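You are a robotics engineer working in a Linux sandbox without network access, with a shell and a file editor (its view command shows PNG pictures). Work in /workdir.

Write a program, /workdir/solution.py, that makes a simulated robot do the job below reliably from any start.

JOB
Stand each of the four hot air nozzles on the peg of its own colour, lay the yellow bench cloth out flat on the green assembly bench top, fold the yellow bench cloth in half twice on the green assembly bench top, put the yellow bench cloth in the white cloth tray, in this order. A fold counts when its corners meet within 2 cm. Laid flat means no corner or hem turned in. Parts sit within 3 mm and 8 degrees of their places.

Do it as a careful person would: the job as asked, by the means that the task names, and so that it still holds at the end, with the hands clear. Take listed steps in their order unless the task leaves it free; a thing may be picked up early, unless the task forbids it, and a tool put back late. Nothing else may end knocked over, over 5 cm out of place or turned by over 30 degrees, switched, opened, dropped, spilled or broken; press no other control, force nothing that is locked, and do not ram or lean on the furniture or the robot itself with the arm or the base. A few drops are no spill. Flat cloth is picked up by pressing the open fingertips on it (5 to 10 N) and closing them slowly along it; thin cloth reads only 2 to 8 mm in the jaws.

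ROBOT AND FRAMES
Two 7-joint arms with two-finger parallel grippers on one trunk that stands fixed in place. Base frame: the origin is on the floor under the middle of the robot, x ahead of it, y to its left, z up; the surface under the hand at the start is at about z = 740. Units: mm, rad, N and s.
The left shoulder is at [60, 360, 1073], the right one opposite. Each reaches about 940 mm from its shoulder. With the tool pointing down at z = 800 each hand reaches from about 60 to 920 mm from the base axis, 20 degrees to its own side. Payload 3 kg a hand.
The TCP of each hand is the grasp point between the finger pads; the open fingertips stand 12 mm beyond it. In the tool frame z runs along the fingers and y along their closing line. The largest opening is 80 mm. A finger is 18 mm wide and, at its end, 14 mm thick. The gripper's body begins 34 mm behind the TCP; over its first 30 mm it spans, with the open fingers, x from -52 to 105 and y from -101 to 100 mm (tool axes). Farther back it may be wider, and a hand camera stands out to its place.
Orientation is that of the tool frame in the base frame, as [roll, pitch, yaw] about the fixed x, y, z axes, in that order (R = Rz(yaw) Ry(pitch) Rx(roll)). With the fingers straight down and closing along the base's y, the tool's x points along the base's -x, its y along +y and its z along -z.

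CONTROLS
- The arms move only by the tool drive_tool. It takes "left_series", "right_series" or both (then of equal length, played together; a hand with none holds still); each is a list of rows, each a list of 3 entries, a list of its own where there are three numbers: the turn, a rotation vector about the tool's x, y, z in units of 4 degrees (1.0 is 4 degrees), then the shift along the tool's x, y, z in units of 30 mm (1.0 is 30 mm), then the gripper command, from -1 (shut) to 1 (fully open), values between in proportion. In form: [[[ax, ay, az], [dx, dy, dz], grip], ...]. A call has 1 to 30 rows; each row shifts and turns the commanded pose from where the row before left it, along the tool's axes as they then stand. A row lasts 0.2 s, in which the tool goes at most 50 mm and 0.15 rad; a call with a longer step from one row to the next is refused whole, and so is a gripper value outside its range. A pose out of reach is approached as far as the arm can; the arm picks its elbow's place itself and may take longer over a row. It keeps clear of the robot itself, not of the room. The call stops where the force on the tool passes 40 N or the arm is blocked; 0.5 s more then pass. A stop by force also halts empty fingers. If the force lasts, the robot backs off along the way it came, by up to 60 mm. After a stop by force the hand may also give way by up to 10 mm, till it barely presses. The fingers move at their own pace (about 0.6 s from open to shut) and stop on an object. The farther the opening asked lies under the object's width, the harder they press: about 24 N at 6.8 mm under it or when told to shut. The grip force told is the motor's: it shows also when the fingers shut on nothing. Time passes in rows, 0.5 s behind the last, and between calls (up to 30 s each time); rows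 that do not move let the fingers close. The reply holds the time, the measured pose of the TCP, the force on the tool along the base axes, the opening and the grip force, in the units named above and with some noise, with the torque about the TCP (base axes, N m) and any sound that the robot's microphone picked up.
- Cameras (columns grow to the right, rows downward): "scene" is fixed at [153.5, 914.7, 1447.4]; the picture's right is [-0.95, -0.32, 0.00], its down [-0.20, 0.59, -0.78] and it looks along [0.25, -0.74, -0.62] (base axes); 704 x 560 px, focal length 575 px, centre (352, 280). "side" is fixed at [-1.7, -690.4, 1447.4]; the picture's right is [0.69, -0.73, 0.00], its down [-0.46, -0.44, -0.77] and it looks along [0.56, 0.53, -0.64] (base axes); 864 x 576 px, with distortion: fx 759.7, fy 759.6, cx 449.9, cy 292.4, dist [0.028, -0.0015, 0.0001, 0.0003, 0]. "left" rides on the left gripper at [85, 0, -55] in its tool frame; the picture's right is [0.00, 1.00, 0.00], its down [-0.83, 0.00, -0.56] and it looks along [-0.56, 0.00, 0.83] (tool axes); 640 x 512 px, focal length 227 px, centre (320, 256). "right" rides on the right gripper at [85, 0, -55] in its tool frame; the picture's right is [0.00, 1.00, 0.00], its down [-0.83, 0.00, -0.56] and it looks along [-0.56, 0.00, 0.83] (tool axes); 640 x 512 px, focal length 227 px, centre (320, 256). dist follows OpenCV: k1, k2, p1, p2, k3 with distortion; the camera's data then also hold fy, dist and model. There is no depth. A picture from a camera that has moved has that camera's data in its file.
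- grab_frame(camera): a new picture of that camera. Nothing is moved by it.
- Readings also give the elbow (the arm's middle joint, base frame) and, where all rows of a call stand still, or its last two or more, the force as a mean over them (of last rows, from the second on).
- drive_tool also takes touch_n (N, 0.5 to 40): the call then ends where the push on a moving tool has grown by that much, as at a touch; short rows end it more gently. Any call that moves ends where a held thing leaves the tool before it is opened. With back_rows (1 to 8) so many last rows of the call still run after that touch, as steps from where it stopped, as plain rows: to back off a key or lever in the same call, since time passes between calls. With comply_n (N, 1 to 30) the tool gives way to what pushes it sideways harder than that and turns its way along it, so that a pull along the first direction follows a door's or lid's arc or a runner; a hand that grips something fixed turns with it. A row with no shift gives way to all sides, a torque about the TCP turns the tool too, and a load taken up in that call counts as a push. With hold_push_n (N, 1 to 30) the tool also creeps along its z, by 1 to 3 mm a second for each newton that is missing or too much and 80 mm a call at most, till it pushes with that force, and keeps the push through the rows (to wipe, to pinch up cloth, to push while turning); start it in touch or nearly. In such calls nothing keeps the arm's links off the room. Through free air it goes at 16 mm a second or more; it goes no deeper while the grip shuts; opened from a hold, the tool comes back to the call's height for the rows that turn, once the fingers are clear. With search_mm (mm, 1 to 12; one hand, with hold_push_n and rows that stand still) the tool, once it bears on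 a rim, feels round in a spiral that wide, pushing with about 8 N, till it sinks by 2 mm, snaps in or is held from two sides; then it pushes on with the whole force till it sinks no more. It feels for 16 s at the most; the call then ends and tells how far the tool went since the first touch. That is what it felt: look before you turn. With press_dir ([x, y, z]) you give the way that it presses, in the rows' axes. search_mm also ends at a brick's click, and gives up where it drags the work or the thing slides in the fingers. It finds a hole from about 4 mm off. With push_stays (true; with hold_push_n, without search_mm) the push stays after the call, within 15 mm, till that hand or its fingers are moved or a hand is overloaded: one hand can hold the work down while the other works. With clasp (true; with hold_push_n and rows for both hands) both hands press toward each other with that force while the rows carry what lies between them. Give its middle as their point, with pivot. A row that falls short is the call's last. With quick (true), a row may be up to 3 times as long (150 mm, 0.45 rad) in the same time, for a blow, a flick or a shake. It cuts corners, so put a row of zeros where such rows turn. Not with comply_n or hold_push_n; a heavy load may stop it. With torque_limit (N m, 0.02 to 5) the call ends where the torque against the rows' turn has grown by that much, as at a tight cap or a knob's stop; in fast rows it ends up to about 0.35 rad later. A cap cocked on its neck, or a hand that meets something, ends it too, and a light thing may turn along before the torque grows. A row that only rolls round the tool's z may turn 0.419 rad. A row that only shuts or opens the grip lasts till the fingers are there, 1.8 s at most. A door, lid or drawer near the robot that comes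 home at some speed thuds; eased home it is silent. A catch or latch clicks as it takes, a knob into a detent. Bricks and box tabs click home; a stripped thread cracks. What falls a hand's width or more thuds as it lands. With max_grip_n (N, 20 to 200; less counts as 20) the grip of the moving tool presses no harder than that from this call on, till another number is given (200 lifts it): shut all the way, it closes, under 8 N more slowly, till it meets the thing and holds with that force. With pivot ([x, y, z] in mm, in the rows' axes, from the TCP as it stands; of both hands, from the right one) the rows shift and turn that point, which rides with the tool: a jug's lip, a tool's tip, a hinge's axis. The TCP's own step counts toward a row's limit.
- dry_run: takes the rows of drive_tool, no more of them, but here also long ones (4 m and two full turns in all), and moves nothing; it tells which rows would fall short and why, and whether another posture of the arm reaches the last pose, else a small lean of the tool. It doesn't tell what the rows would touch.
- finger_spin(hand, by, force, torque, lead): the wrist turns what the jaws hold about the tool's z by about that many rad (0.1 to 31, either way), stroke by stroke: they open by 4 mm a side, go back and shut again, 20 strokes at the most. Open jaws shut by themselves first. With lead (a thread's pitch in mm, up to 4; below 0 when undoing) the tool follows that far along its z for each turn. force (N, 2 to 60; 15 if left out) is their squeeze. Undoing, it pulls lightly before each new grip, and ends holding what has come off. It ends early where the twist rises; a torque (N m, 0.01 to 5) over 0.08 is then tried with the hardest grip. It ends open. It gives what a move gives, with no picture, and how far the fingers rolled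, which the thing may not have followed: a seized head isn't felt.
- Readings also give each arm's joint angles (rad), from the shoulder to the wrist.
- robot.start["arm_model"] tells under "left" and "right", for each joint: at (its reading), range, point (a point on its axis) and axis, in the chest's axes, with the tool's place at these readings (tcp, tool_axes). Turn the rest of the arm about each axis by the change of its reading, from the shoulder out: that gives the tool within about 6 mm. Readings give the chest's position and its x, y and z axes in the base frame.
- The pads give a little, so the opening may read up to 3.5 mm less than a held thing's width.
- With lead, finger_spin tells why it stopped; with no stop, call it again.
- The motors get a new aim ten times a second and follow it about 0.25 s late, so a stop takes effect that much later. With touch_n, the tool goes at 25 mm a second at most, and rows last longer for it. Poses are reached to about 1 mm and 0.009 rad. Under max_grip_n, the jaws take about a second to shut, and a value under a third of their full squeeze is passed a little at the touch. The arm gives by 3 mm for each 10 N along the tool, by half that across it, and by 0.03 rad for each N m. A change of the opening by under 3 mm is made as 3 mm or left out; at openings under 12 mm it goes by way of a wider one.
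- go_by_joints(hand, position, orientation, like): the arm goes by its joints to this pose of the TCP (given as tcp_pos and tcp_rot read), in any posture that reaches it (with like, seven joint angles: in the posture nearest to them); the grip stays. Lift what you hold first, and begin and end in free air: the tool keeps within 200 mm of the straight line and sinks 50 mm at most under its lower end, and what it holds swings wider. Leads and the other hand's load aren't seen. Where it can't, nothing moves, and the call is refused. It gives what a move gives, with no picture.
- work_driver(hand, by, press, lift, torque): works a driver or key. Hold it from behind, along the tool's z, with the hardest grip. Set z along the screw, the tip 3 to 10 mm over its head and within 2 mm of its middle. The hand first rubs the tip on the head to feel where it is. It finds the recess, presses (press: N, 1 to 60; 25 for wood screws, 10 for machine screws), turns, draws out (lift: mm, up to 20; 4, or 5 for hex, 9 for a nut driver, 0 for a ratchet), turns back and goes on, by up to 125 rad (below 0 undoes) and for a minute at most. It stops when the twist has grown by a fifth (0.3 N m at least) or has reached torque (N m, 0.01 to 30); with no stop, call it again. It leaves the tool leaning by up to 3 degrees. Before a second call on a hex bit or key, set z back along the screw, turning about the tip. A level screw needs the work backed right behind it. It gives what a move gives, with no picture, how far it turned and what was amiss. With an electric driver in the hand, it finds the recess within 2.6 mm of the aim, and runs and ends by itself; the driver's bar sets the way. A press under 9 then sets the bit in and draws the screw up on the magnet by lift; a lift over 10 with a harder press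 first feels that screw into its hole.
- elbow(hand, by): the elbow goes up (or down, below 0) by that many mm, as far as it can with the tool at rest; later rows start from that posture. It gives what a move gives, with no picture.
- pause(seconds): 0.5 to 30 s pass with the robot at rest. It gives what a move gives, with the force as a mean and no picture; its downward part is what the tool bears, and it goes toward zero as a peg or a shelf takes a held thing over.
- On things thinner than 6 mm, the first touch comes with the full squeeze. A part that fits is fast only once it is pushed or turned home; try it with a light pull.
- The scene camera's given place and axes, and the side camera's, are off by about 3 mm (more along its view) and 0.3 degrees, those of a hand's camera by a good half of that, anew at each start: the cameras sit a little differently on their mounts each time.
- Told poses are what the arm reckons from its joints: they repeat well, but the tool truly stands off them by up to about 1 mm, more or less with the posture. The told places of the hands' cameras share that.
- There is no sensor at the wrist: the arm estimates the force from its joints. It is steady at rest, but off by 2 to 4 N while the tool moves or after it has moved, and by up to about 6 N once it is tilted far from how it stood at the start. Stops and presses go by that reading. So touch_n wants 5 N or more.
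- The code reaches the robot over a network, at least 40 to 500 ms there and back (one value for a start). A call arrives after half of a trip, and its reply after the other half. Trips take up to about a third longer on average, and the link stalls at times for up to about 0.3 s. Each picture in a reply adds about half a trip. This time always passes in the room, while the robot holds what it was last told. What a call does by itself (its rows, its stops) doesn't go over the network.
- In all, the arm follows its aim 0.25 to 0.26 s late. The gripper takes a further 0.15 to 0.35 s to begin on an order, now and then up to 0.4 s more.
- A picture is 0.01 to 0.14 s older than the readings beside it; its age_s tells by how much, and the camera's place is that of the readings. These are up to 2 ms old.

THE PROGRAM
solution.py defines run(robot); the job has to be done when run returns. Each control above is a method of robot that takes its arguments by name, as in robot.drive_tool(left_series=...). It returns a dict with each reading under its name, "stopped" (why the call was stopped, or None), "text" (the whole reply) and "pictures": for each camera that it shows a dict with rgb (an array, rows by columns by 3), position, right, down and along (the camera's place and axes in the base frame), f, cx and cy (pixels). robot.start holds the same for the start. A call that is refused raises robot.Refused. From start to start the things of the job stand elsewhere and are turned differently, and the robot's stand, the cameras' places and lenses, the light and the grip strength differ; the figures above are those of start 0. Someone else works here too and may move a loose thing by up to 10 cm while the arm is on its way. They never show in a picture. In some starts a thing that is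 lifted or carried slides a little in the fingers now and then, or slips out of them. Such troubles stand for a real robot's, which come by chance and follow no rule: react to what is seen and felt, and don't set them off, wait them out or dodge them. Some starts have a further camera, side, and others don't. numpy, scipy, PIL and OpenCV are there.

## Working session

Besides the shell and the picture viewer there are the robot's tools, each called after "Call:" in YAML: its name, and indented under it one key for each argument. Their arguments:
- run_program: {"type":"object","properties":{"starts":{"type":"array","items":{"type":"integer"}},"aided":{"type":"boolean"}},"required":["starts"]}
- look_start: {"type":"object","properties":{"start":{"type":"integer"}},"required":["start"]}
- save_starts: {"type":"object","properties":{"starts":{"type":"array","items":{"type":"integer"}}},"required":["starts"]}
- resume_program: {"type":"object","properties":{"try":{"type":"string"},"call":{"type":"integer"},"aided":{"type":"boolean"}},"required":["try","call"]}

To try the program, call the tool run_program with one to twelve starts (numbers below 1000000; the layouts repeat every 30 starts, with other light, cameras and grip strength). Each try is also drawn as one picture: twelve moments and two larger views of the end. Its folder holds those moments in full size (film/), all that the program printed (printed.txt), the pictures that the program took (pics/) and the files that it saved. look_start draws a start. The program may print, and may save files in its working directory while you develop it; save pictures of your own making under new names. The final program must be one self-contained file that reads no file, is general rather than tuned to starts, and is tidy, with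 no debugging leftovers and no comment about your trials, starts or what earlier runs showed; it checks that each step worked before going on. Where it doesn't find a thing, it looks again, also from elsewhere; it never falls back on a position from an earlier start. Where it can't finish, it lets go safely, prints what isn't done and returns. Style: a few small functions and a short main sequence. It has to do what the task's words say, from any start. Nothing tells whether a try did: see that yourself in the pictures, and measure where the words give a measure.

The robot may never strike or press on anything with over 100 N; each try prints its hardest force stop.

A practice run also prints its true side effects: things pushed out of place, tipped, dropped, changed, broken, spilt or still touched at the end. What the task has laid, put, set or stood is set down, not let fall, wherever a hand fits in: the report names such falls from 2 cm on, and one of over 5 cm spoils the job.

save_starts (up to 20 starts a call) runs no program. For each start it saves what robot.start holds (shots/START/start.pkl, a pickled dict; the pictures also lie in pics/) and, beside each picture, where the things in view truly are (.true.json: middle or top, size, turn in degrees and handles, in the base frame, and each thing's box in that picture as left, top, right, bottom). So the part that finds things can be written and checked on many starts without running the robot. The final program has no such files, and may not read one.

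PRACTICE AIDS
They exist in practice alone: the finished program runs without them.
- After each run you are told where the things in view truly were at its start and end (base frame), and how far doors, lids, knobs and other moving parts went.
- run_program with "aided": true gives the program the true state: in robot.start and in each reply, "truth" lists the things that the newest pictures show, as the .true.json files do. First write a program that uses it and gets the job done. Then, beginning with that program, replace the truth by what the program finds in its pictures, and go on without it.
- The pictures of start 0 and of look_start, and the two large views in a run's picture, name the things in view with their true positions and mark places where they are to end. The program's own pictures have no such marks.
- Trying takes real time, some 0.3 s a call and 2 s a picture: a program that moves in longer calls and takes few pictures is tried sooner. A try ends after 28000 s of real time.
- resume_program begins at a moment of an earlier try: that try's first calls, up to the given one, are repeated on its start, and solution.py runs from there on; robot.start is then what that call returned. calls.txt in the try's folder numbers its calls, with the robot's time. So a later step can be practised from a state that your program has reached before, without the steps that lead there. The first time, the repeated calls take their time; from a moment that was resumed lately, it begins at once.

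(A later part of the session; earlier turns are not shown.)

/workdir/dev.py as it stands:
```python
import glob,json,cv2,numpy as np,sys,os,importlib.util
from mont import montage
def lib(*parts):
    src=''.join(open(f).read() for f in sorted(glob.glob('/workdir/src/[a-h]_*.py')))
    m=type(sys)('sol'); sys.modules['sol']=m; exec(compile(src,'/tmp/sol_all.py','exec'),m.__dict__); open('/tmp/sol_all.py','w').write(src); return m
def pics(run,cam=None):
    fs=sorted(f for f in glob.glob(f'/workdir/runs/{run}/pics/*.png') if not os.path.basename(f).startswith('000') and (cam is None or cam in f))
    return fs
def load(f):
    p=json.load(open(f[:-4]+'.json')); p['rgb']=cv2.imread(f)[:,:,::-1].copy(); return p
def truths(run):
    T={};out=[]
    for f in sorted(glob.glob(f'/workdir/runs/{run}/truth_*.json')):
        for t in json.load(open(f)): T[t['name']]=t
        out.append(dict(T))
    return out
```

```bash
cd /workdir && cat src/d_cloth_see.py
```

```text
# ---------------------------------------------------------------- finding the cloth and the tray

CLOTH_LONG, CLOTH_SHORT = 420.0, 300.0
TRAY_LONG, TRAY_SHORT, TRAY_RIM_Z, TRAY_FLOOR_Z = 285.0, 215.0, 770.0, 744.0
MAP_ORIGIN = vec(200, -450, BENCH_Z + 2)
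MAP = MAP_ORIGIN + np.moveaxis(np.indices((850, 1100, 1))[..., 0], 0, -1)


class Box(NamedTuple):
    long: float
    short: float
    turn: float


class Patch:
    """The cloth as it shows on the bench: its cells and its outline, both a millimetre apart."""

    def __init__(self, mask):
        columns, rows = cv2.findContours(mask.astype(np.uint8), cv2.RETR_EXTERNAL, cv2.CHAIN_APPROX_NONE)[0][0][:, 0].T
        outline = ndimage.gaussian_filter1d(MAP[rows, columns], 1.5, axis=0, mode="wrap")
        run = np.cumsum(np.linalg.norm(outline - np.roll(outline, 1, 0), axis=1))
        self.outline = outline[np.searchsorted(run, np.arange(run[-1]))]
        self.cells = MAP[mask]
        self.middle = self.cells.mean(0)
        self.share = len(self.cells) / (CLOTH_LONG * CLOTH_SHORT)

    @cached_property
    def box(self):
        """The smallest rectangle round the cloth, with the bearing of its long side."""
        _, (first, second), turn = cv2.minAreaRect(self.outline[:, :2].astype(np.float32))
        return Box(max(first, second), min(first, second), wrap(turn + 90 * (second > first), 0, 180))

    def extreme(self, direction):
        reach = self.outline @ direction
        return self.outline[reach > reach.max() - 1].mean(0)

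    @cached_property
    def quad(self):
        """The outermost places towards the box's four corners, as [near, far] by [right, left]."""
        return vec(*([self.extreme(heading(self.box.turn + angle)) for angle in end] for end in ((-135, 135), (-45, 45))))

    def bluntness(self, corner):
        """How far a corner lies inside the point where the two sides next to it would meet."""
        ways = [way * np.sign((corner - self.middle) @ way) for way in (heading(self.box.turn), heading(self.box.turn + 90))]
        reaches = [(self.edge(corner - 55 * one - 55 * other, one) - corner) @ one for one, other in (ways, ways[::-1])]
        return sum(reaches) / np.sqrt(2)

    def edge(self, start, direction):
        """Where a line from inside leaves the cloth."""
        offsets = self.outline - start
        ahead = offsets[(np.abs(np.cross(offsets, direction)[:, 2]) < 12) & (offsets @ direction > 0)] @ direction
        return start + ahead.sum() / max(len(ahead), 1) * direction

    def sharpest(self, index):
        """The index of the outline's most pointed place near this one."""
        before, here, after = (self.outline.take(index + np.arange(-12, 13) + shift, 0, mode="wrap") for shift in (-25, 0, 25))
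        return (index - 12 + np.linalg.norm(before + after - 2 * here, axis=1).argmax()) % len(self.outline)

    def legs(self, index):
        """The ways that the outline takes from its point of this index, forwards and backwards."""
        return [unit(np.subtract(*self.outline.take(index + way * np.array([50, 8]), 0, mode="wrap"))) for way in (1, -1)]

    def sides(self):
        """Each side's flaw as a straight, whole hem, its bearing from the middle, and its ends for the right and left hand."""
        (near_right, near_left), (far_right, far_left) = self.quad
        for direction, right, left in ((0, far_right, far_left), (180, near_right, near_left),
                                       (90, near_left, far_left), (-90, far_right, near_right)):
            gaps = np.linalg.norm(np.linspace(right, left, 20)[:, None] - self.outline, axis=-1).min(1)
            whole = CLOTH_LONG if direction % 180 else CLOTH_SHORT
            out = heading(self.box.turn + direction)
            ends = [end + 0.7 * np.clip(self.bluntness(end) - 3, 0, 20) * out for end in (right, left)]
            yield gaps.max() + abs(length(left - right) - (whole - 5)), direction, *ends

    def flaps(self):
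        """Where something may be turned in: the edge, the way out there and the flap's depth."""
        for turn, whole, count in ((self.box.turn, CLOTH_LONG, 2), (self.box.turn + 90, CLOTH_SHORT, 3)):
            way, offsets = heading(turn), self.cells @ heading(turn + 90)
            for offset in np.linspace(offsets.min() + 32, offsets.max() - 32, count):
                strip = self.cells[np.abs(offsets - offset) < 1]
                first, last = strip[np.argsort(strip @ way)[[0, -1]]]
                if length(last - first) < whole - 15:
                    yield from ((first, -way, 26), (last, way, 26))
        yield from self.ears()

    def ears(self):
        for corner, angle in zip(self.quad.reshape(4, 3), (-135, 135, -45, 45)):
            if 9 < self.bluntness(corner) < 50:
                yield corner, heading(self.box.turn + angle), max(self.bluntness(corner), 18)

    def is_flat(self):
        return self.is_folded(0) and not any(self.flaps()) and all(flaw < 18 for flaw, *_ in self.sides())

    def is_folded(self, folds):
        """Whether the outline is that of the cloth lying flat after so many folds, with nothing turned in or astray."""
        long, short = (CLOTH_LONG, CLOTH_SHORT, CLOTH_LONG / 2, CLOTH_SHORT / 2)[folds:folds + 2]
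        lengths = np.linalg.norm(self.quad[1] - self.quad[0], axis=-1)
        widths = np.linalg.norm(self.quad[:, 1] - self.quad[:, 0], axis=-1)
        full = lengths.min() > long - 15 and widths.min() > short - 15 and self.share > 0.965 / 2 ** folds
        return full and self.box.long < long + 18 and self.box.short < short + (15, 13, 18)[folds]


def cloth_patch(view):
    """The largest patch of cloth in the view, or None."""
    mask = view.sample(view.cloth.astype(np.float32), MAP) > 0.5
    count, labels, stats, _ = cv2.connectedComponentsWithStats(mask.astype(np.uint8))
    areas = stats[1:, cv2.CC_STAT_AREA]
    return Patch(labels == 1 + areas.argmax()) if count > 1 and areas.max() > 3000 else None


class Tray(NamedTuple):
    """The tray's middle and the bearing of its long side."""
    x: float
    y: float
    turn: float

    def point(self, x, y, z):
        return vec(self.x, self.y, z) + x * heading(self.turn) + y * heading(self.turn + 90)

    def holds(self, patch):
        offsets = (patch.outline - self.point(0, 0, 0)) @ vec(heading(self.turn), heading(self.turn + 90)).T
        return (np.abs(offsets) < (TRAY_LONG / 2 + 4, TRAY_SHORT / 2 + 4)).all()

    def rim(self, margin=0.0):
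        """Places all round the rim, so far outside it."""
        corners = vec([1, 1], [1, -1], [-1, -1], [-1, 1], [1, 1]) * (TRAY_LONG / 2 + margin, TRAY_SHORT / 2 + margin)
        local = np.concatenate([np.linspace(a, b, 24, endpoint=False) for a, b in zip(corners, corners[1:])])
        return vec(self.x, self.y, TRAY_RIM_Z) + local @ vec(heading(self.turn), heading(self.turn + 90))


def fit_tray(view):
    """The tray, if the view shows a white rim of its size with darker or coloured things outside."""
    red, green, blue = np.moveaxis(view.logs, -1, 0)
    level = np.median(red[view.bench]) if view.bench.any() else np.inf
    white = np.clip(np.minimum.reduce([red - level - 0.35, red - green + 0.13, blue - green + 0.35]) / 0.1, -1, 1)

    def score(guesses, margins=(4, 12)):
        rims = vec(*([Tray(*guess).rim(sign * margin) for sign in (-1, 1) for margin in margins] for guess in guesses))
        inside, outside = np.split(view.sample(white, rims), 2, axis=1)
        return (inside - outside).mean((1, 2)) / 2

    _, _, stats, middles = cv2.connectedComponentsWithStats((white > 0).astype(np.uint8))
    places = view.on_level(middles[1:][stats[1:, cv2.CC_STAT_AREA] > 3000], TRAY_RIM_Z)
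    guesses = [(x + dx, y + dy, turn) for x, y, _ in places for dx, dy in product((-30, 0, 30), repeat=2) for turn in range(-90, 90, 15)]
    if not guesses:
        return None
    rough, _ = climb(lambda g: score(g, (8, 20, 35)), vec(*guesses), vec(20, 20, 8), -np.inf, np.inf)
    best, match = climb(score, rough[None], vec(8, 8, 3), -np.inf, np.inf)
    return Tray(best[0], best[1], wrap(best[2], 0, 180)) if match > 0.55 else None
```

```bash
cd /workdir && cat src/e_cloth_do.py
```

```text
# ---------------------------------------------------------------- handling cloth

OTHER = {"left": "right", "right": "left"}
OUTWARD = {"left": -90.0, "right": 90.0}
TOUCH_Z = BENCH_Z + 12
SIDE_INSET, HEM_INSET, LONG_SPAN = 14.0, 29.0, 340.0


class Grip(NamedTuple):
    """Where a hand pinches, how it slides as it closes, and how hard it presses."""
    pose: Pose
    slide: np.ndarray
    push: float = 7.0


class Lane(NamedTuple):
    """The free strip of bench between the panel and the tray, and balls for what stands beside it."""
    near: float
    y: float
    tray: Tray
    balls: np.ndarray

    def point(self, x, y=0.0, z=BENCH_Z):
        return vec(self.near + x, self.y + y, z)

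    def allows(self, hand, pose):
        """Whether the hand reaches this grip, with nothing but cloth under it or between its fingers."""
        in_reach = 280 < length((pose.p - SHOULDER[hand])[:2]) < 797
        return in_reach and all(clearance(pose.but(jaw=jaw), self.balls) > 3 for jaw in (pose.jaw, 0))

    def fit(self, grips):
        """The grips, tilted where a camera has to clear something, or None if one of them cannot be taken."""
        fitted = {hand: grip._replace(pose=grip.pose.but(tilt=tilt)) for hand, grip in grips.items()
                  for tilt in (-20, -10, 0) if self.allows(hand, grip.pose.but(tilt=tilt))}
        return fitted if len(fitted) == len(grips) else None


def look_down(rig, hand, place):
    rig.travel(hand, Pose(place, OUTWARD[hand], -8))
    return rig.look(hand)


def park(rig, hand):
    place = vec(470, 520 * SIDE[hand], 1000)
    if length(rig.aim[hand].p - place) > 10:
        rig.travel(hand, Pose(place, OUTWARD[hand]))


def find_tray(rig, near):
    """The tray and a view of it, looking from further places if need be."""
    for shift in ((0, 0, 0), (0, -150, 40), (0, 130, 40), (150, 0, 40), (-130, 0, 40)):
        view = look_down(rig, "left", at_height(near, 1100) + shift)
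        if tray := fit_tray(view):
            return tray, view
    raise Trouble("the tray was not found")


def find_lane(rig, site):
    tray, view = find_tray(rig, site.panel.point(0, 680))
    green = view.sample(view.bench.astype(np.float32), MAP[:, ::10]).mean(1)
    front = MAP[np.argmax(green > 0.5 * green.max()), 0, 0]
    racked = [Nozzle(colour, site.rack.peg(colour), UP) for colour in TUBE_RADIUS]
    balls = np.r_[obstacles(site, racked), [(*(place - 7 * UP), 7) for place in tray.rim(-3)]]
    return Lane(max(front + 15, 350), (site.panel.point(0, 110)[1] + tray.rim()[:, 1].min()) / 2, tray, balls)


def find_cloth(rig, lane):
    """The cloth as seen from above its middle, looking from further places if need be."""
    park(rig, "right")
    for x, y in ((210, 0), (210, 280), (100, -180), (380, 100)):
        if patch := cloth_patch(look_down(rig, "left", lane.point(x, y, 1100))):
            centred = length((patch.middle - lane.point(x, y))[:2]) < 140
            return patch if centred else cloth_patch(look_down(rig, "left", at_height(patch.middle, 1100))) or patch
    raise Trouble("the cloth was not found")


def ridge_grip(hand, place, direction, jaw=36, push=7):
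    """A grip that raises a ridge in the top layer, running this way from the place."""
    return Grip(Pose(at_height(place, TOUCH_Z), wrap(bearing(direction), OUTWARD[hand]), jaw=jaw), 2 * direction, push)


def corner_grip(hand, corner, along, inside):
    """A grip just inside a corner that raises a ridge along one of its hems; the cloth lies on the inside's side of that."""
    inward = np.cross(UP, along) * np.sign(np.cross(along, inside)[2])
    return ridge_grip(hand, corner + HEM_INSET * inward + SIDE_INSET * along, along)


def hem_grips(patch, corners):
    """Grips on both corners of a hem. On a long one, both cameras face the robot."""
    grips = {hand: corner_grip(hand, corner, unit(at_height(corners[OTHER[hand]] - corner, 0)), patch.middle - corner)
             for hand, corner in corners.items()}
    if length(corners["left"] - corners["right"]) < LONG_SPAN:
        return grips
    return {hand: grip._replace(pose=grip.pose.but(yaw=wrap(grip.pose.yaw, 0, 180))) for hand, grip in grips.items()}


def tip_grips(hand, patch, index):
    """The grips that suit a tip of the outline: along a hem if it is a square corner, else straight into the cloth."""
    tip, legs = patch.outline[index], patch.legs(index)
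    inward = unit(patch.cells[np.linalg.norm(patch.cells - tip, axis=1) < 55].mean(0) - tip)
    square = abs(legs[0] @ legs[1]) < 0.35
    grips = [corner_grip(hand, tip - inward, leg, inward) for leg in legs if square]
    return sorted(grips, key=lambda grip: abs(grip.pose.yaw)) + [ridge_grip(hand, tip + 30 * inward, inward, 44)]


def edge_grip(edge, inward, depth, yaw):
    """A grip on all layers: one finger stays so deep on the cloth while the other pushes its edge up."""
    yaw, jaw = wrap(bearing(inward) - 90, yaw, 180), depth + 10
    pose = Pose(at_height(edge + (depth - jaw / 2) * inward, TOUCH_Z), yaw, roll=2 * inward @ heading(yaw + 90), jaw=jaw)
    return Grip(pose, (jaw / 2 - 2) * inward, 20)


def hold(rig, paths):
    """Moves hands that hold the cloth, and tells if one of them has lost it or was held up."""
    rig.move(paths)
    for hand, poses in paths.items():
        if not rig.holds(hand) or length(rig.measured(hand).p - poses[-1].p) > 25:
            raise Slipped


def hover(rig, poses):
    """Brings the hands just over these poses, and aims on from where they truly are."""
    rig.move({hand: [pose.at_height(z, step=45) for z in (850, 780)] for hand, pose in poses.items()})
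    rig.aim |= {hand: rig.measured(hand) for hand in poses}
    if any(length((rig.aim[hand].p - pose.p)[:2]) > 8 for hand, pose in poses.items()):
        raise Slipped


def pinch(rig, grips):
    """Presses open fingertips on the cloth, closes them along it and lifts what they have."""
    hover(rig, {hand: grip.pose for hand, grip in grips.items()})
    rig.move({hand: [grip.pose.at_height(760, step=8)] for hand, grip in grips.items()}, touch_n=12)
    rig.move({hand: [rig.aim[hand]] * 5 + [rig.aim[hand].moved(share * grip.slide, jaw=0) for share in (0.5, 1, 1)]
              for hand, grip in grips.items()}, hold_push_n=max(grip.push for grip in grips.values()))
    if max(map(rig.opening, grips)) > 6 or any(rig.aim[hand].jaw for hand in grips):
        rig.move({hand: [rig.aim[hand].moved(3 * UP, jaw=0)] * 5 for hand in grips})
    hold(rig, {hand: [rig.aim[hand].moved(25 * UP, step=13)] for hand in grips})
    rig.aim |= {hand: rig.measured(hand) for hand in grips}


def lift_off(pose, hand):
    return pose.moved(25 * UP, step=13), eased(Pose(pose.p + 100 * UP, pose.yaw, jaw=pose.jaw), hand)


def release(rig, hands, shift=np.zeros(3), jaw=40):
    """Opens the hands while they shift, and takes them up."""
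    opened = {hand: rig.aim[hand].moved(shift, jaw=jaw, step=8) for hand in hands}
    rig.move({hand: [pose, pose, pose.moved(shift / 4 + 40 * UP, step=15), eased(Pose(pose.p + 100 * UP, pose.yaw, jaw=jaw), hand)]
              for hand, pose in opened.items()})


def put_down(rig, lane):
    """Lets go and takes the hands away; cloth that hangs from the last one is first lowered in the lane's middle."""
    for hand in sorted(HANDS, key=rig.holds):
        pose = rig.aim[hand]
        if rig.holds(hand) and not rig.holds(OTHER[hand]) and pose.p[2] > 810:
            places = at_height(pose.p, 1100), lane.point(200, 0, 1100), lane.point(200, 0, 790)
            rig.go(hand, *(eased(Pose(place, pose.yaw, jaw=0), hand) for place in places))
        release(rig, [hand])
        park(rig, hand)


def hand_line(rig):
    """The middle, length and turn of the line from the right hand to the left."""
    left, right = rig.aim["left"].p, rig.aim["right"].p
    return (left + right) / 2, length((left - right)[:2]), wrap(bearing(left - right) - 90)


def carry_line(rig, span, places, end_turn=0.0, step=40):
    """Carries the cloth in both hands, this far apart, through places of their middle; it turns on the first leg.

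    A hand that is held high on the other arm's side leans clear of that arm."""
    middle, _, turn = hand_line(rig)
    yaws = {hand: wrap(OUTWARD[hand], rig.aim[hand].yaw - turn, 180) if span > LONG_SPAN else OUTWARD[hand] for hand in HANDS}
    paths = {hand: [] for hand in HANDS}
    for end in places:
        pieces = int(np.ceil(max(abs(end_turn - turn) / 20, length(end - middle) / 160, 1)))
        for share, hand in product(np.arange(1, pieces + 1) / pieces, HANDS):
            angle = turn + share * (end_turn - turn)
            place = middle + share * (end - middle) + SIDE[hand] * span / 2 * heading(angle + 90)
            lean = np.clip((-SIDE[hand] * place[1] - 50) / 4.5, 0, 40) * np.clip((place[2] - 800) / 120, 0, 1)
            paths[hand].append(eased(Pose(place, angle + yaws[hand], jaw=0, step=step), hand, lean))
        middle, turn = end, end_turn
    hold(rig, paths)


def stretch(rig, most):
    """Parts the hands until the cloth between them is taut, to this span at most, and returns the span to keep."""
    more = (most - hand_line(rig)[1]) / 2
    rig.move({hand: [rig.aim[hand].moved(vec(0, more * SIDE[hand], 0), step=6)] for hand in HANDS}, touch_n=5)
    return hand_line(rig)[1] - 8


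def landing(end, ahead, hang, drag):
    """The way down for cloth that hangs so far: a curve to the end that keeps it taut and drags its tail."""
    shares = np.linspace(1, (end[2] - TOUCH_Z) / hang, 5)
    backs = (hang + drag) * (shares + shares ** 2) / 2
    places = [at_height(end - (back - backs[-1] + 20) * ahead, TOUCH_Z + share * hang) for share, back in zip(shares, backs)]
    return [places[0] + 30 * UP - 8 * ahead, *places, end]


# ---------------------------------------------------------------- laying the cloth flat

def take_tip(rig, lane, patch, outwardness, hands):
    """Pinches the outermost tip that one of these hands can get at, and returns that hand."""
    for index in np.argsort(-outwardness)[::8]:
        index = patch.sharpest(index)
        for hand in sorted(hands, key=lambda hand: SIDE[hand] * (lane.y - patch.outline[index, 1])):
            if grips := next(filter(None, (lane.fit({hand: grip}) for grip in tip_grips(hand, patch, index))), None):
                if OTHER[hand] in hands:
                    park(rig, OTHER[hand])
                pinch(rig, grips)
                return hand
    raise Slipped


def trail(rig, lane, holder):
    """Hangs the cloth from one hand and trails it on the bench. Returns what lies there, and the way to its tail."""
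    side = SIDE[holder]
    ahead = heading(38 * side)
    for end, hang, drag, least in ((lane.point(450, 230 * side, 900), 490, 160, 220), (lane.point(310, 120 * side, 850), 320, 90, 165)):
        places = [lane.point(150, 0, 1050), *landing(end, ahead, hang, drag)]
        hold(rig, {holder: [eased(Pose(place, -140 * side, jaw=0), holder) for place in places]})
        patch = cloth_patch(look_down(rig, OTHER[holder], lane.point(170, -20 * side, 1040) - (490 - hang) * ahead / 2))
        if patch and (end - patch.extreme(-ahead)) @ ahead > least:
            return patch, -ahead
        park(rig, OTHER[holder])
    raise Slipped


def take_diagonal(rig, lane, patch, favoured):
    """Passes the cloth from hand to hand, each taking the corner farthest from the other, until they hold opposite ones."""
    offsets = patch.outline - patch.middle
    holder = take_tip(rig, lane, patch, np.linalg.norm(offsets, axis=1) + offsets @ favoured, HANDS)
    for least in (350, 330, 310, 290):
        patch, tailwards = trail(rig, lane, holder)
        taker = take_tip(rig, lane, patch, patch.outline @ tailwards, [OTHER[holder]])
        if hand_line(rig)[1] > least:
            return
        rig.go(holder, eased(Pose(at_height(rig.aim[holder].p, 785) - (30, 55 * SIDE[holder], 0), rig.aim[holder].yaw, jaw=0), holder))
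        release(rig, [holder])
        park(rig, holder)
        holder = taker
    raise Slipped


def take_short_hem(rig, lane):
    """Lays the cloth down doubled along its held diagonal, and moves one hand to the corner next to the other's."""
    mover, keeper = HANDS if lane.y > 0 else HANDS[::-1]
    rig.move({hand: [eased(Pose(lane.point(330, 170 * SIDE[hand], 1050), OUTWARD[hand], jaw=0), hand)] for hand in HANDS})
    carry_line(rig, stretch(rig, 460), landing(lane.point(70, 0, 795), heading(180), 250, 45))
    rig.go(mover, rig.aim[mover].but(p=lane.point(70, 175 * SIDE[mover], 770)))
    release(rig, [mover])
    patch = cloth_patch(look_down(rig, mover, lane.point(230, 60 * SIDE[mover], 1060)))
    if not patch:
        raise Slipped
    corners = {mover: patch.extreme(heading(27 * SIDE[keeper])), keeper: rig.aim[keeper].p}
    grips = lane.fit({mover: hem_grips(patch, corners)[mover]})
    if not grips:
        raise Slipped
    pinch(rig, grips)


def best_hem(lane, patch, last):
    """Grips on the neatest side that the hands can take, rather not one parallel to the last, and its bearing."""
    for flaw, direction, right, left in sorted(patch.sides(), key=lambda side: side[0] + 25 * ((side[1] - last) % 180 == 0)):
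        if flaw < 60 and abs(patch.box.turn) < 40 and (grips := lane.fit(hem_grips(patch, {"left": left, "right": right}))):
            return grips, direction
    return None


def spread(rig, lane, direction, slack=False):
    """Lifts the cloth by its held hem and draws it out this way along the lane, the other face up."""
    middle, span, turn = hand_line(rig)
    ahead, end_turn = heading(direction), direction if direction % 180 else 0
    hang, span = (CLOTH_SHORT if direction % 180 else CLOTH_LONG) - HEM_INSET, np.clip(span, 200, 250) if slack else span + 3
    places = landing(lane.point(217, 0, 766) + ((hang - HEM_INSET) / 2 - 20) * ahead, ahead, hang, 25)
    carry_line(rig, span, [at_height(middle, 850)], turn)
    carry_line(rig, span, [places[0] + 40 * ahead - 20 * UP], end_turn)
    carry_line(rig, stretch(rig, 272) if slack else span, places, end_turn)
    release(rig, HANDS, 15 * ahead, 50)


def sweep_open(rig, lane, edge, way, depth):
    """Skims shut fingertips out over the cloth; they catch a flap that lies on top, raise it and lay it down outside."""
    hand = "left" if edge[1] > lane.y else "right"
    profile = ((-depth - 28, 0), (4 - depth, 0), (14 - depth, 0.4), (6, 0.4), (depth, 0), (depth + 14, 0))
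    for yaw in (45, 0, 90, -45, -90):
        path = [eased(Pose(edge + (out - 11) * way, -SIDE[hand] * yaw, jaw=0, step=8), hand).touching(BENCH_Z + 4 + rise * depth)
                for out, rise in profile]
        if all(clearance(pose, lane.balls) > 1 for pose in path):
            park(rig, OTHER[hand])
            hover(rig, {hand: path[0]})
            rig.go(hand, *path, *lift_off(path[-1], hand))
            return


def smooth(rig, lane, patch):
    """Draws one end outwards under shut fingertips that wipe out to its corners, which pulls out wrinkles."""
    end = int(patch.middle[0] < lane.near + 230)
    outward, aside = (2 * end - 1) * heading(patch.box.turn), heading(patch.box.turn + 90)
    paths = {}
    for hand, corner in zip(("right", "left"), patch.quad[end]):
        place = patch.edge(corner - 60 * outward - 36 * SIDE[hand] * aside, outward) - 12 * outward
        places = [place + out * outward + wide * SIDE[hand] * aside for out, wide in ((0, 0), (30, 3), (36, 46))]
        wipe = [eased(Pose(place, patch.box.turn + OUTWARD[hand], jaw=0, step=8), hand).touching(BENCH_Z) for place in places]
        paths[hand] = [wipe[0].moved(6 * UP), wipe[0].but(step=2), *wipe[1:], *lift_off(wipe[-1], hand)]
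    hover(rig, {hand: path[0] for hand, path in paths.items()})
    rig.move(paths)


def open_flaps(rig, lane, held):
    """Opens the hem that was held; if little else is amiss, also the other flaps and the wrinkles. Returns the cloth."""
    patch = find_cloth(rig, lane)
    for facing, least in ((0.9, 0.0), (-1.1, 0.87)):
        flaps = sorted((flap for flap in patch.flaps() if flap[1] @ heading(held) > facing), key=lambda flap: -lane.y * flap[0][1])
        if patch.share > least and 0 < len(flaps) < 7:
            for flap in flaps[:None if patch.share > 0.8 else 1]:
                sweep_open(rig, lane, *flap)
            patch = find_cloth(rig, lane)
    if patch.share > 0.92 and not patch.is_flat() and not any(patch.ears()):
        smooth(rig, lane, patch)
        patch = find_cloth(rig, lane)
    return patch


def lay_flat(rig, lane, patch):
    """Spreads the cloth by one side after another until it lies flat; a heap has to yield a short hem first."""
    held, spreads = 180, 0
    for attempt in range(24):
        if patch.is_flat() and lane.fit(middle_grips(patch)):
            return patch
        try:
            if spreads < 5 and patch.share > 0.55 and (hem := best_hem(lane, patch, held)):
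                held, spreads = wrap(hem[1] + 180), spreads + 1
                pinch(rig, hem[0])
                spread(rig, lane, held)
            else:
                held, spreads = 180, 0
                take_diagonal(rig, lane, patch, min(attempt, 1) * 0.3 * heading(137 * attempt))
                take_short_hem(rig, lane)
                spread(rig, lane, held, slack=True)
            patch = open_flaps(rig, lane, held)
        except Slipped:
            put_down(rig, lane)
            patch = find_cloth(rig, lane)
    raise Trouble("the cloth could not be laid flat")


# ---------------------------------------------------------------- folding and stowing

def middle_grips(patch, inset=17, ahead=1, **style):
    """Grips on the two long sides, so far ahead of their middles."""
    right, left = patch.quad.mean(0) + ahead * heading(patch.box.turn)
    across = unit(left - right)
    return {hand: ridge_grip(hand, patch.edge((left + right) / 2, way) - inset * way, -way, **style)
            for hand, way in (("left", across), ("right", -across))}


def double_grips(patch):
    """Wide, firm grips on the very edges take both layers. The half that will lie on top has the shorter way round."""
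    return middle_grips(patch, 8, -3, jaw=80, push=20)


def fold(rig, grips, hang, end, direction):
    """Lifts the cloth by its middle line until the halves hang together, and draws it down on its side."""
    pinch(rig, grips)
    middle, span, turn = hand_line(rig)
    places = landing(end, heading(direction), hang, 50)
    carry_line(rig, span + 3, [at_height(middle, places[0][2])], turn, 30)
    carry_line(rig, span + 3, places, wrap(direction, 0, 180), 30)


def fold_once(rig, lane, grips):
    fold(rig, grips, CLOTH_LONG / 2, lane.point(137, 71, 764), 120)
    release(rig, HANDS, 8 * heading(120))


def fold_again(rig, lane, grips):
    """After this fold the hands sweep on, to tip over the tall ridge that they held."""
    fold(rig, grips, CLOTH_SHORT / 2 - 20, lane.point(290, 15, 766), 30)
    way = ((36, 0, 10), (36, 0, 10), (81, 0, 12), (81, 100, 30))
    rig.move({hand: [rig.aim[hand].moved(ahead * heading(30) + rise * UP, jaw=80, step=step) for ahead, rise, step in way] for hand in HANDS})


def closed_corner_grip(patch):
    """A grip on the last fold next to the corner where all layers are joined."""
    ahead = heading(wrap(patch.box.turn + 90, 45, 180))
    edge = patch.edge(patch.middle + 85 * np.cross(UP, ahead), ahead)
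    return {"left": edge_grip(edge, -ahead, 34, bearing(ahead) - 90)}


def stow(rig, lane, grips):
    """Draws the folded cloth by its closed corner round to the tray's far corner and slantwise over the rim."""
    tray, _ = find_tray(rig, vec(lane.tray.x, lane.tray.y, 0))
    pinch(rig, grips)
    way = ((190, -290, 780, -110), (185, -135, 803, -45), (-40, 25, 803, -5), (-95, 52, 768, 0))
    hold(rig, {"left": [eased(Pose(tray.point(x, y, z), tray.turn + yaw, jaw=0, step=25), "left") for x, y, z, yaw in way]})
    release(rig, ["left"], jaw=26)


def put_cloth_away(rig, site):
    """Goes by what the cloth looks like: flat, it is folded and then stowed; after a mishap it is laid out anew."""
    lane = find_lane(rig, site)
    steps = ((middle_grips, fold_once), (double_grips, fold_again), (closed_corner_grip, stow))
    folds = -1
    for _ in range(24):
        patch = find_cloth(rig, lane)
        folds = next((count for count in (1, 2) if count <= folds + 1 and patch.is_folded(count)), 0)
        if folds == 2 and patch.middle[1] > lane.y + 200:
            lane = find_lane(rig, site)
            if lane.tray.holds(patch):
                return
        if not folds or not lane.fit(steps[folds][0](patch)):
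            folds, patch = 0, lay_flat(rig, lane, patch)
        try:
            steps[folds][1](rig, lane, lane.fit(steps[folds][0](patch)))
        except Slipped:
            put_down(rig, lane)
    raise Trouble("the cloth could not be folded and put in the tray")
```

```bash
cd /workdir && cat src/f_main.py src/x7.py src/x14.py src/x21.py src/x26.py mk6.sh
```

```text
# ---------------------------------------------------------------- the job

def withdraw(rig):
    """Sets down anything still held, and takes the open hands up and aside."""
    for hand in HANDS:
        pose = rig.aim[hand] = rig.measured(hand)
        if rig.holds(hand):
            rig.go(hand, eased(Pose(at_height(pose.p, TOUCH_Z + 8), pose.yaw, jaw=0, step=10), hand), touch_n=7)
            release(rig, [hand])
        rig.go(hand, eased(Pose(at_height(rig.aim[hand].p, 980), pose.yaw), hand))


def run(robot):
    rig = Rig(robot)
    undone = ["standing the nozzles on their pegs", "folding the cloth and putting it in the tray"]
    try:
        rig.go("left", Pose(vec(520, 300, 1060), 0, -25))
        site = rack_nozzles(rig, find_site(rig))
        undone.pop(0)
        put_cloth_away(rig, site)
        undone = ["the last check of the nozzles"]
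        rack_nozzles(rig, site)
        print("The job is done.")
    except (Trouble, robot.Refused) as trouble:
        print(f"Not done: {'; '.join(undone)} ({trouble}).")
    withdraw(rig)
import sys
def announce(*names):
    for n in names:
        def wrapf(f,n=n):
            def g(*a,**k):
                log(f"STEP {n} t={SPY.last['t']} #{SPY.n}",*[short(x) for x in a if isinstance(x,(str,int,float))]); return f(*a,**k)
            return g
        globals()[n]=wrapf(globals()[n])
def meet():
    t=SPY.truth.get('yellow bench cloth')
    if not t or 'own_corners' not in t: return ''
    c=np.array(t['own_corners']); d=np.linalg.norm(c[:,None]-c,axis=-1)[np.triu_indices(4,1)]
    return 'meet '+str(np.sort(d).round().astype(int).tolist())
_fc,_pd=find_cloth,put_down
def find_cloth(rig,lane):
    SPY.cloth_on=True; SPY.noz_on=False
    p=_fc(rig,lane)
    log('   SEE box',short(np.array(p.box)),'mid',short(p.middle[:2]),'area',len(p.cells),'blunt','/'.join(str(round(p.bluntness(c))) for c in p.quad.reshape(4,3)),'flaw','/'.join(str(round(s[0])) for s in p.sides()),'L',short(np.linalg.norm(p.quad[1]-p.quad[0],axis=-1)),'W',short(np.linalg.norm(p.quad[:,1]-p.quad[:,0],axis=-1)),[i for i in range(3) if p.is_folded(i)],'FLAT'*int(p.is_flat()),meet(),SPY.truth.get('yellow bench cloth',{}).get('lies_open'))
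    if SPY.last['t']>CAP: raise Trouble('cap')
    return p
def put_down(*a):
    if sys.exc_info()[0]: log('SLIPPED',where())
    return _pd(*a)
trace('find_rack','find_nozzle','look_closely','best_grasp','lower_until_touch','put_aside')
announce('rack_nozzles','put_cloth_away','take_diagonal','take_short_hem','spread','sweep_open','smooth','fold_once','fold_again','stow','withdraw')
_fl=find_lane
def find_lane(rig,site):
    l=_fl(rig,site); log('   NOTE lane',short(l[:3])); return l
_tt=take_tip
def take_tip(rig,*a):
    h=_tt(rig,*a); log('   NOTE',h[0]+str(round(hand_line(rig)[1]) if rig.holds(OTHER[h]) else '')); return h
_pi=pinch
def pinch(rig,grips):
    try: _pi(rig,grips)
    finally: log('   NOTE','p'+'+'.join(f"{g.pose.jaw:.0f}:{rig.opening(h):.0f}" for h,g in grips.items()))
CAP=9999; NOZ=True
_rn=rack_nozzles
def rack_nozzles(rig,site): return _rn(rig,site) if NOZ else site
def calibrate(rig,rack,_c=calibrate): NOZ and _c(rig,rack)
final_run=run
def run(robot):
    spy=Spy(robot); spy.noz_on=True
    try: final_run(spy)
    except Exception: log(traceback.format_exc()); print(traceback.format_exc()[-400:])
def corners(tag,turn,m):
    c=np.array(SPY.truth['yellow bench cloth']['own_corners'])
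    s=f"{tag}{((c-at_height(m,740))@vec(heading(turn),heading(turn+90),UP).T).round().astype(int).tolist()}"
    log('   NOTE',s.replace(', ',','))
def fold(rig, grips, hang, end, direction,_f=fold):
    l,r=grips['left'][0].p,grips['right'][0].p; corners('at',bearing(l-r)-90,(l+r)/2)
    _f(rig,grips,hang,end,direction); log('   NOTE',f"o{rig.opening('left')},{rig.opening('right')}")
def stow(rig,lane,grips,_f=stow):
    corners('at',30,grips['left'][0].p); _f(rig,lane,grips)
LANES={12:(374.,29,Tray(658.8,393,17.7)),7:(372.,32.5,Tray(597.9,387.9,-11.6)),10:(350.,-75.2,Tray(469,276.1,-13.8)),20:(371.,20.2,Tray(555.6,372,16.2)),22:(350.,-62.5,Tray(525.6,291.4,-7.3)),4:(373.,34.5,Tray(584,384.5,8))}
def show(rig,lane):
    patch=find_cloth(rig,lane); print(np.round(patch.box),len(patch.cells),[round(patch.bluntness(c)) for c in patch.quad.reshape(4,3)],str(np.round(SPY.truth['yellow bench cloth']['own_corners']).astype(int).tolist()).replace(', ',','))
    return patch
def run(robot):
    spy=Spy(robot); spy.cloth_on=True; rig=Rig(spy); lane=Lane(*LANES[START],np.array([[0,0,-999,1.]]))
    try: experiment(rig,lane,cloth_patch(View(robot.start['pictures']['left'])))
    except Exception: log(traceback.format_exc()); print(traceback.format_exc()[-300:])
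def experiment(rig,lane,patch):
    for k in PLAN:
        _,d,r,l=list(patch.sides())[k]; pinch(rig,hem_grips(patch,{'left':l,'right':r})); spread(rig,lane,d,hand_line(rig)[1]+3); patch=show(rig,lane)
def experiment(rig,lane,patch):
    lay_flat(rig,lane,patch)
#!/bin/sh
# mk6.sh "x7 x14 x15" "extra"
cd /workdir; cat src/[a-h]_*.py src/dbg.py > solution.py; for x in $1; do cat src/$x.py >> solution.py; done; printf "%b\n" "$2" >> solution.py; python3 -m py_compile solution.py; date
```

View /workdir/view/a.png

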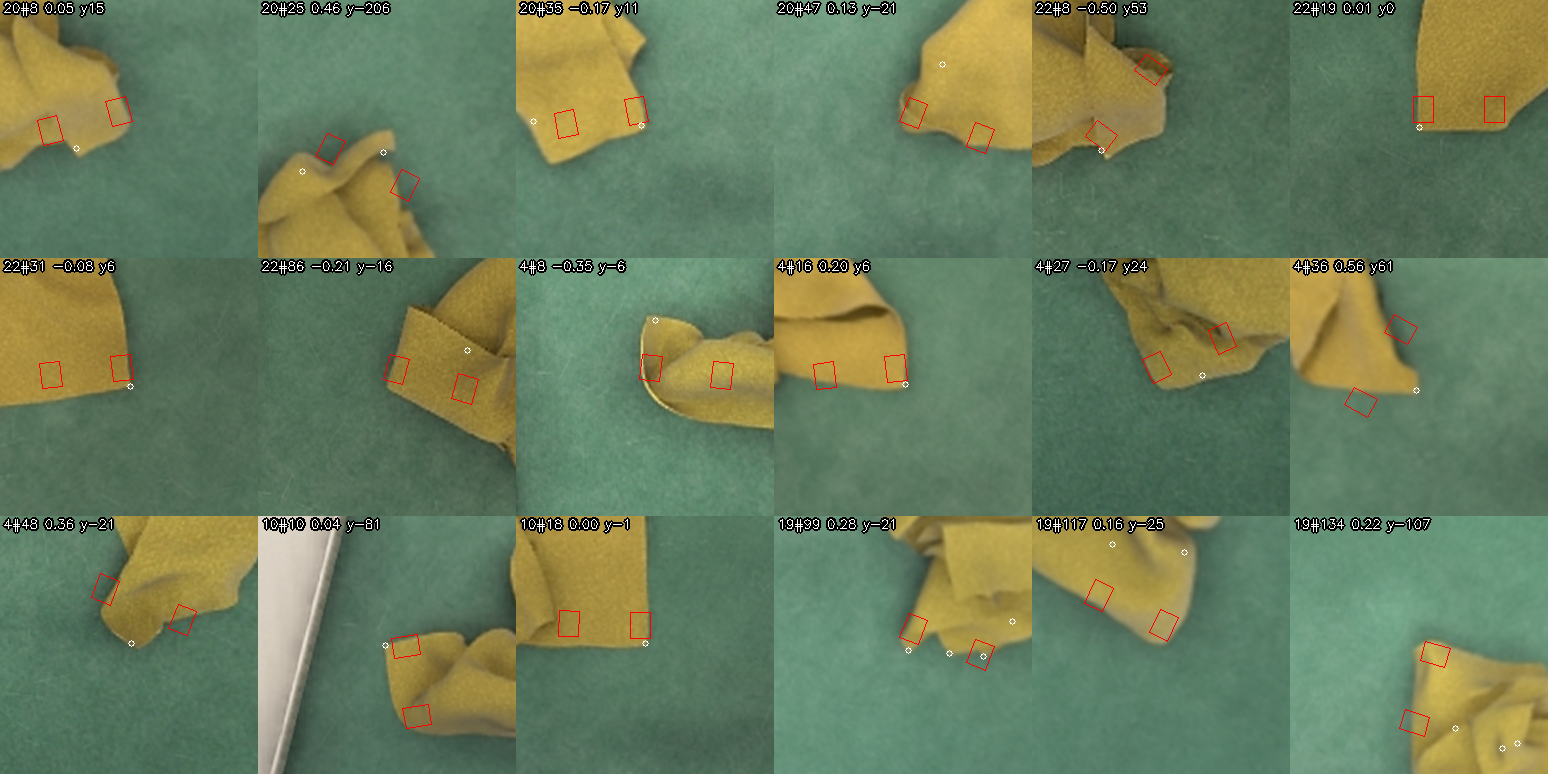

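```bash
cd /workdir && ./mk6.sh "x7 x14" "CAP=420; NOZ=False" && cat cs.py lg.sh cv.py src/dbg.py
```

```text
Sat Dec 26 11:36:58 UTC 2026
# compact cloth summary: python3 cs.py 'RUNGLOB' [from_call]
import sys,glob,re
lo=int(sys.argv[2]) if len(sys.argv)>2 else 0; hi=int(sys.argv[3]) if len(sys.argv)>3 else 9999
for d in sorted(glob.glob('/workdir/runs/'+sys.argv[1])):
    print('==',d.split('/')[-1]); line='';n=0;last=''
    def flush():
        global line
        if line and lo<=n<=hi: print(line)
        line=''
    for l in open(d+'/log.txt'):
        l=l.rstrip(); m=re.match(r'\[ *(\d+)\] #(\d+)',l)
        if m: n=int(m[2]); last=l[:24]
        if l.startswith('   SEE'):
            flush(); l=re.sub(r'(?<!\b0)\.\d(?!\d*$)','',l).replace(', ',','); l=l.replace('   SEE box ','').replace('corners ','c').replace('area ','A')
            if not re.search(r'A(1[012]\d{4}|6\d{4}|3[0-6]\d{3}) ',l): l=re.sub(r' blunt.*(?= \S+$)','',l)
            if not re.search(r'A(12[1-9]\d{3}|6\d{4}|3[0-6]\d{3}) ',l): l=re.sub(r' L \[.*(?= \S+$)','',l)
            if not re.search(r'A1[012]\d{4} ',l): l=re.sub(r' blunt \S+ flaw \S+','',l)
            line=f'#{n} {l}'
        elif l.startswith('STEP'):
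            w=l.split(); 
            line+=' '+w[1].replace('take_','').replace('sweep_open','s')+(':'+w[4].split('.')[0] if len(w)>4 else '')+('/'+w[5][:3] if w[1]=='spread' and len(w)>5 else '')
        elif l.startswith('SLIPPED'): line+=f' SLIP#{n}['+'<'.join(x for x in re.findall(r'(\w+):\d+',l) if x not in('lay_out','put_cloth_away'))+']'
        elif l.startswith('   NOTE') or l.startswith('Traceback'): line+=' '+l.strip().replace(', ',',').replace('NOTE ','')
        elif 'take_tip' in l and l.startswith('   >'): line+=' '+l.split('(')[1][0]+('+' if 'True' in l else '-')
        elif 'FORCE-STOP' in l: line+=f' F#{n}'
        elif 'LEFT-TOOL' in l: line+=f' lost#{n}'
        elif 'out of reach' in l:
            t='J'+re.search(r'joint ([\d, ]+) at',l)[1].replace(' ','') if 'joint' in l else 'arm' if 'other arm' in l else 'far'
            t=' '+re.search(r"'(\w)\w+ hand out",l)[1]+t
            if not line.endswith(t): line+=t
    flush(); print('  ',last)
#!/bin/sh
# lg.sh RUN FROM TO [width]
awk -v a=$2 -v b=$3 'match($0,/#[0-9]+/){n=substr($0,RSTART+1,RLENGTH-1)+0} n>=a&&n<=b' /workdir/runs/$1/log.txt | sed 's/^\[ *[0-9]*\] //; s/, /,/g; s/ drive//' | if [ -z "$Q" ]; then sed 's/ q\[[^]]*\]//g'; else cat; fi | cut -c1-${4:-200}
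# python3 cv.py SCALE COLS run[:firstcall:lastcall] ... : ortho montage of the cloth pictures
from dev import *
from t5 import draw,S
def cloth_truth(run):
    out=[]
    for l in open(f'/workdir/runs/{run}/log.txt'):
        if ' pic ' in l:
            n=int(l.split('#')[1].split()[0])
            out.append((n,eval(l.split('cloth ')[1].split(']]')[0]+']]') if 'cloth' in l else None,l.split()[-1]))
    return out
def tiles(run,sel,sc=0.4,**k):
    ims=[];lab=[]
    ct=cloth_truth(run)
    for f,(n,T,op) in zip(pics(run)[-len(ct):],ct):
        if not sel(n): continue
        v=S.View(load(f)); p=S.cloth_patch(v)
        ims.append(draw(v,p,truth=T,sc=sc,**k));lab.append(f'{run[:3]}/{run[9:]} #{n} {os.path.basename(f)[4]} {op}')
    return ims,lab
if __name__=='__main__':
    I=[];L=[]
    sc=float(sys.argv[1]);cols=int(sys.argv[2]); yr=eval(os.environ.get('Y','-300,400')); xr=eval(os.environ.get('X','300,920'))
    for a in sys.argv[3:]:
        r,*x=a.split(':')
        sel=(lambda n:True) if not x else (lambda n:n in map(int,x[0].split(','))) if len(x)==1 else (lambda n:int(x[0])<=n<=int(x[1]))
        i,l=tiles(r,sel,sc=sc,xr=xr,yr=yr); I+=i;L+=l
    montage(I,'view/a.png',cols,labels=L); print(len(I))


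# ---- development only
import time, pickle, json, traceback
T0=time.time(); LOG=open('log.txt','w'); SPY=None
def log(*a): print(*a,file=LOG,flush=True)
def why(t):
    if not t: return ''
    for k,v in (('changed by as much','TOUCH'),('left the tool','LEFT-TOOL'),('passed its limit','FORCE-STOP'),('it sank','SANK')):
        if k in t: return v+t[10:18]
    return t[:120]
def short(x):
    if isinstance(x,np.ndarray): return str(np.round(x,2 if abs(x).max()<1.01 else 1).tolist()) if x.size<=24 else f'arr{x.shape}'
    if isinstance(x,(float,np.floating)): return f'{x:.1f}'
    if isinstance(x,dict): return '{'+', '.join(f'{k}:{short(v)}' for k,v in x.items())+'}'
    if isinstance(x,(list,tuple)): return (type(x).__name__ if hasattr(x,'_fields') else '')+'('+', '.join(map(short,x))+')'
    if isinstance(x,(str,int,bool,np.bool_,np.integer,type(None))): return str(x)
    return type(x).__name__
def trace(*names):
    for n in names:
        def wrapf(f,n=n):
            def g(*a,**k):
                r=f(*a,**k); log(f'   > {n}',*[short(x) for x in a if isinstance(x,str)],'=',short(r)[:600]); return r
            return g
        globals()[n]=wrapf(globals()[n])
def where(): return ' < '.join(f'{f.name}:{f.lineno}' for f in traceback.extract_tb(__import__('sys').exc_info()[2])[::-1] if f.name not in('g','run'))
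class Spy:
    cloth_on=False; noz_on=False
    def __init__(s,robot):
        global SPY; SPY=s
        s.r=robot; s.Refused=robot.Refused; s.start=robot.start; s.truth={}; s.n=0
        if 'left_tcp_pos' not in s.start: s.start=robot.pause(seconds=0.5)
        s.last=s.start; s.note(robot.start)
    def note(s,rep):
        for t in rep.get('truth') or []: s.truth[t['name']]=t
    def __getattr__(s,name):
        f=getattr(s.r,name)
        def call(**kw):
            rep=f(**kw); s.n+=1; s.note(rep)
            if name=='grab_frame':
                tr=rep.get('truth') or []
                log(f"[{time.time()-T0:4.0f}] #{s.n} pic {kw['camera']}",*[f"cloth {np.array(t['own_corners']).astype(int).tolist()} {t['lies_open']}" for t in tr if 'own_corners' in t and s.cloth_on],*[f"{t['name'][:3]} {np.array(t['centre']).astype(int).tolist()} t{t['tilt']}" for t in tr if t['name'].endswith('nozzle') and s.noz_on])
                if tr: json.dump(tr,open(f'truth_{s.n:03d}.json','w'))
            elif name=='dry_run':
                if 'every row is in reach' not in rep: log(f"#{s.n} dry:",rep['text'][:200].replace('\n',' '))
            else:
                s.last=rep
                hands=[h for h in HANDS if h+'_series' in kw or kw.get('hand')==h] or HANDS
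                ex={k:v for k,v in rep.items() if k not in('stopped','text','t','truth','pictures','stops so far') and not k.startswith(('stopped in','left_','right_','chest','left joints','right joints'))}
                log(f"[{time.time()-T0:4.0f}] #{s.n} t={rep['t']} {name[:5]} {why(rep.get('stopped'))}",*[f"|{h[0]} {rep[h+'_tcp_pos']} F{rep[h+'_force']} o{rep[h+'_opening']} q{np.round(rep[h+'_joint angles'],1).tolist()}" for h in hands],ex or '')
            return rep
        return call
```

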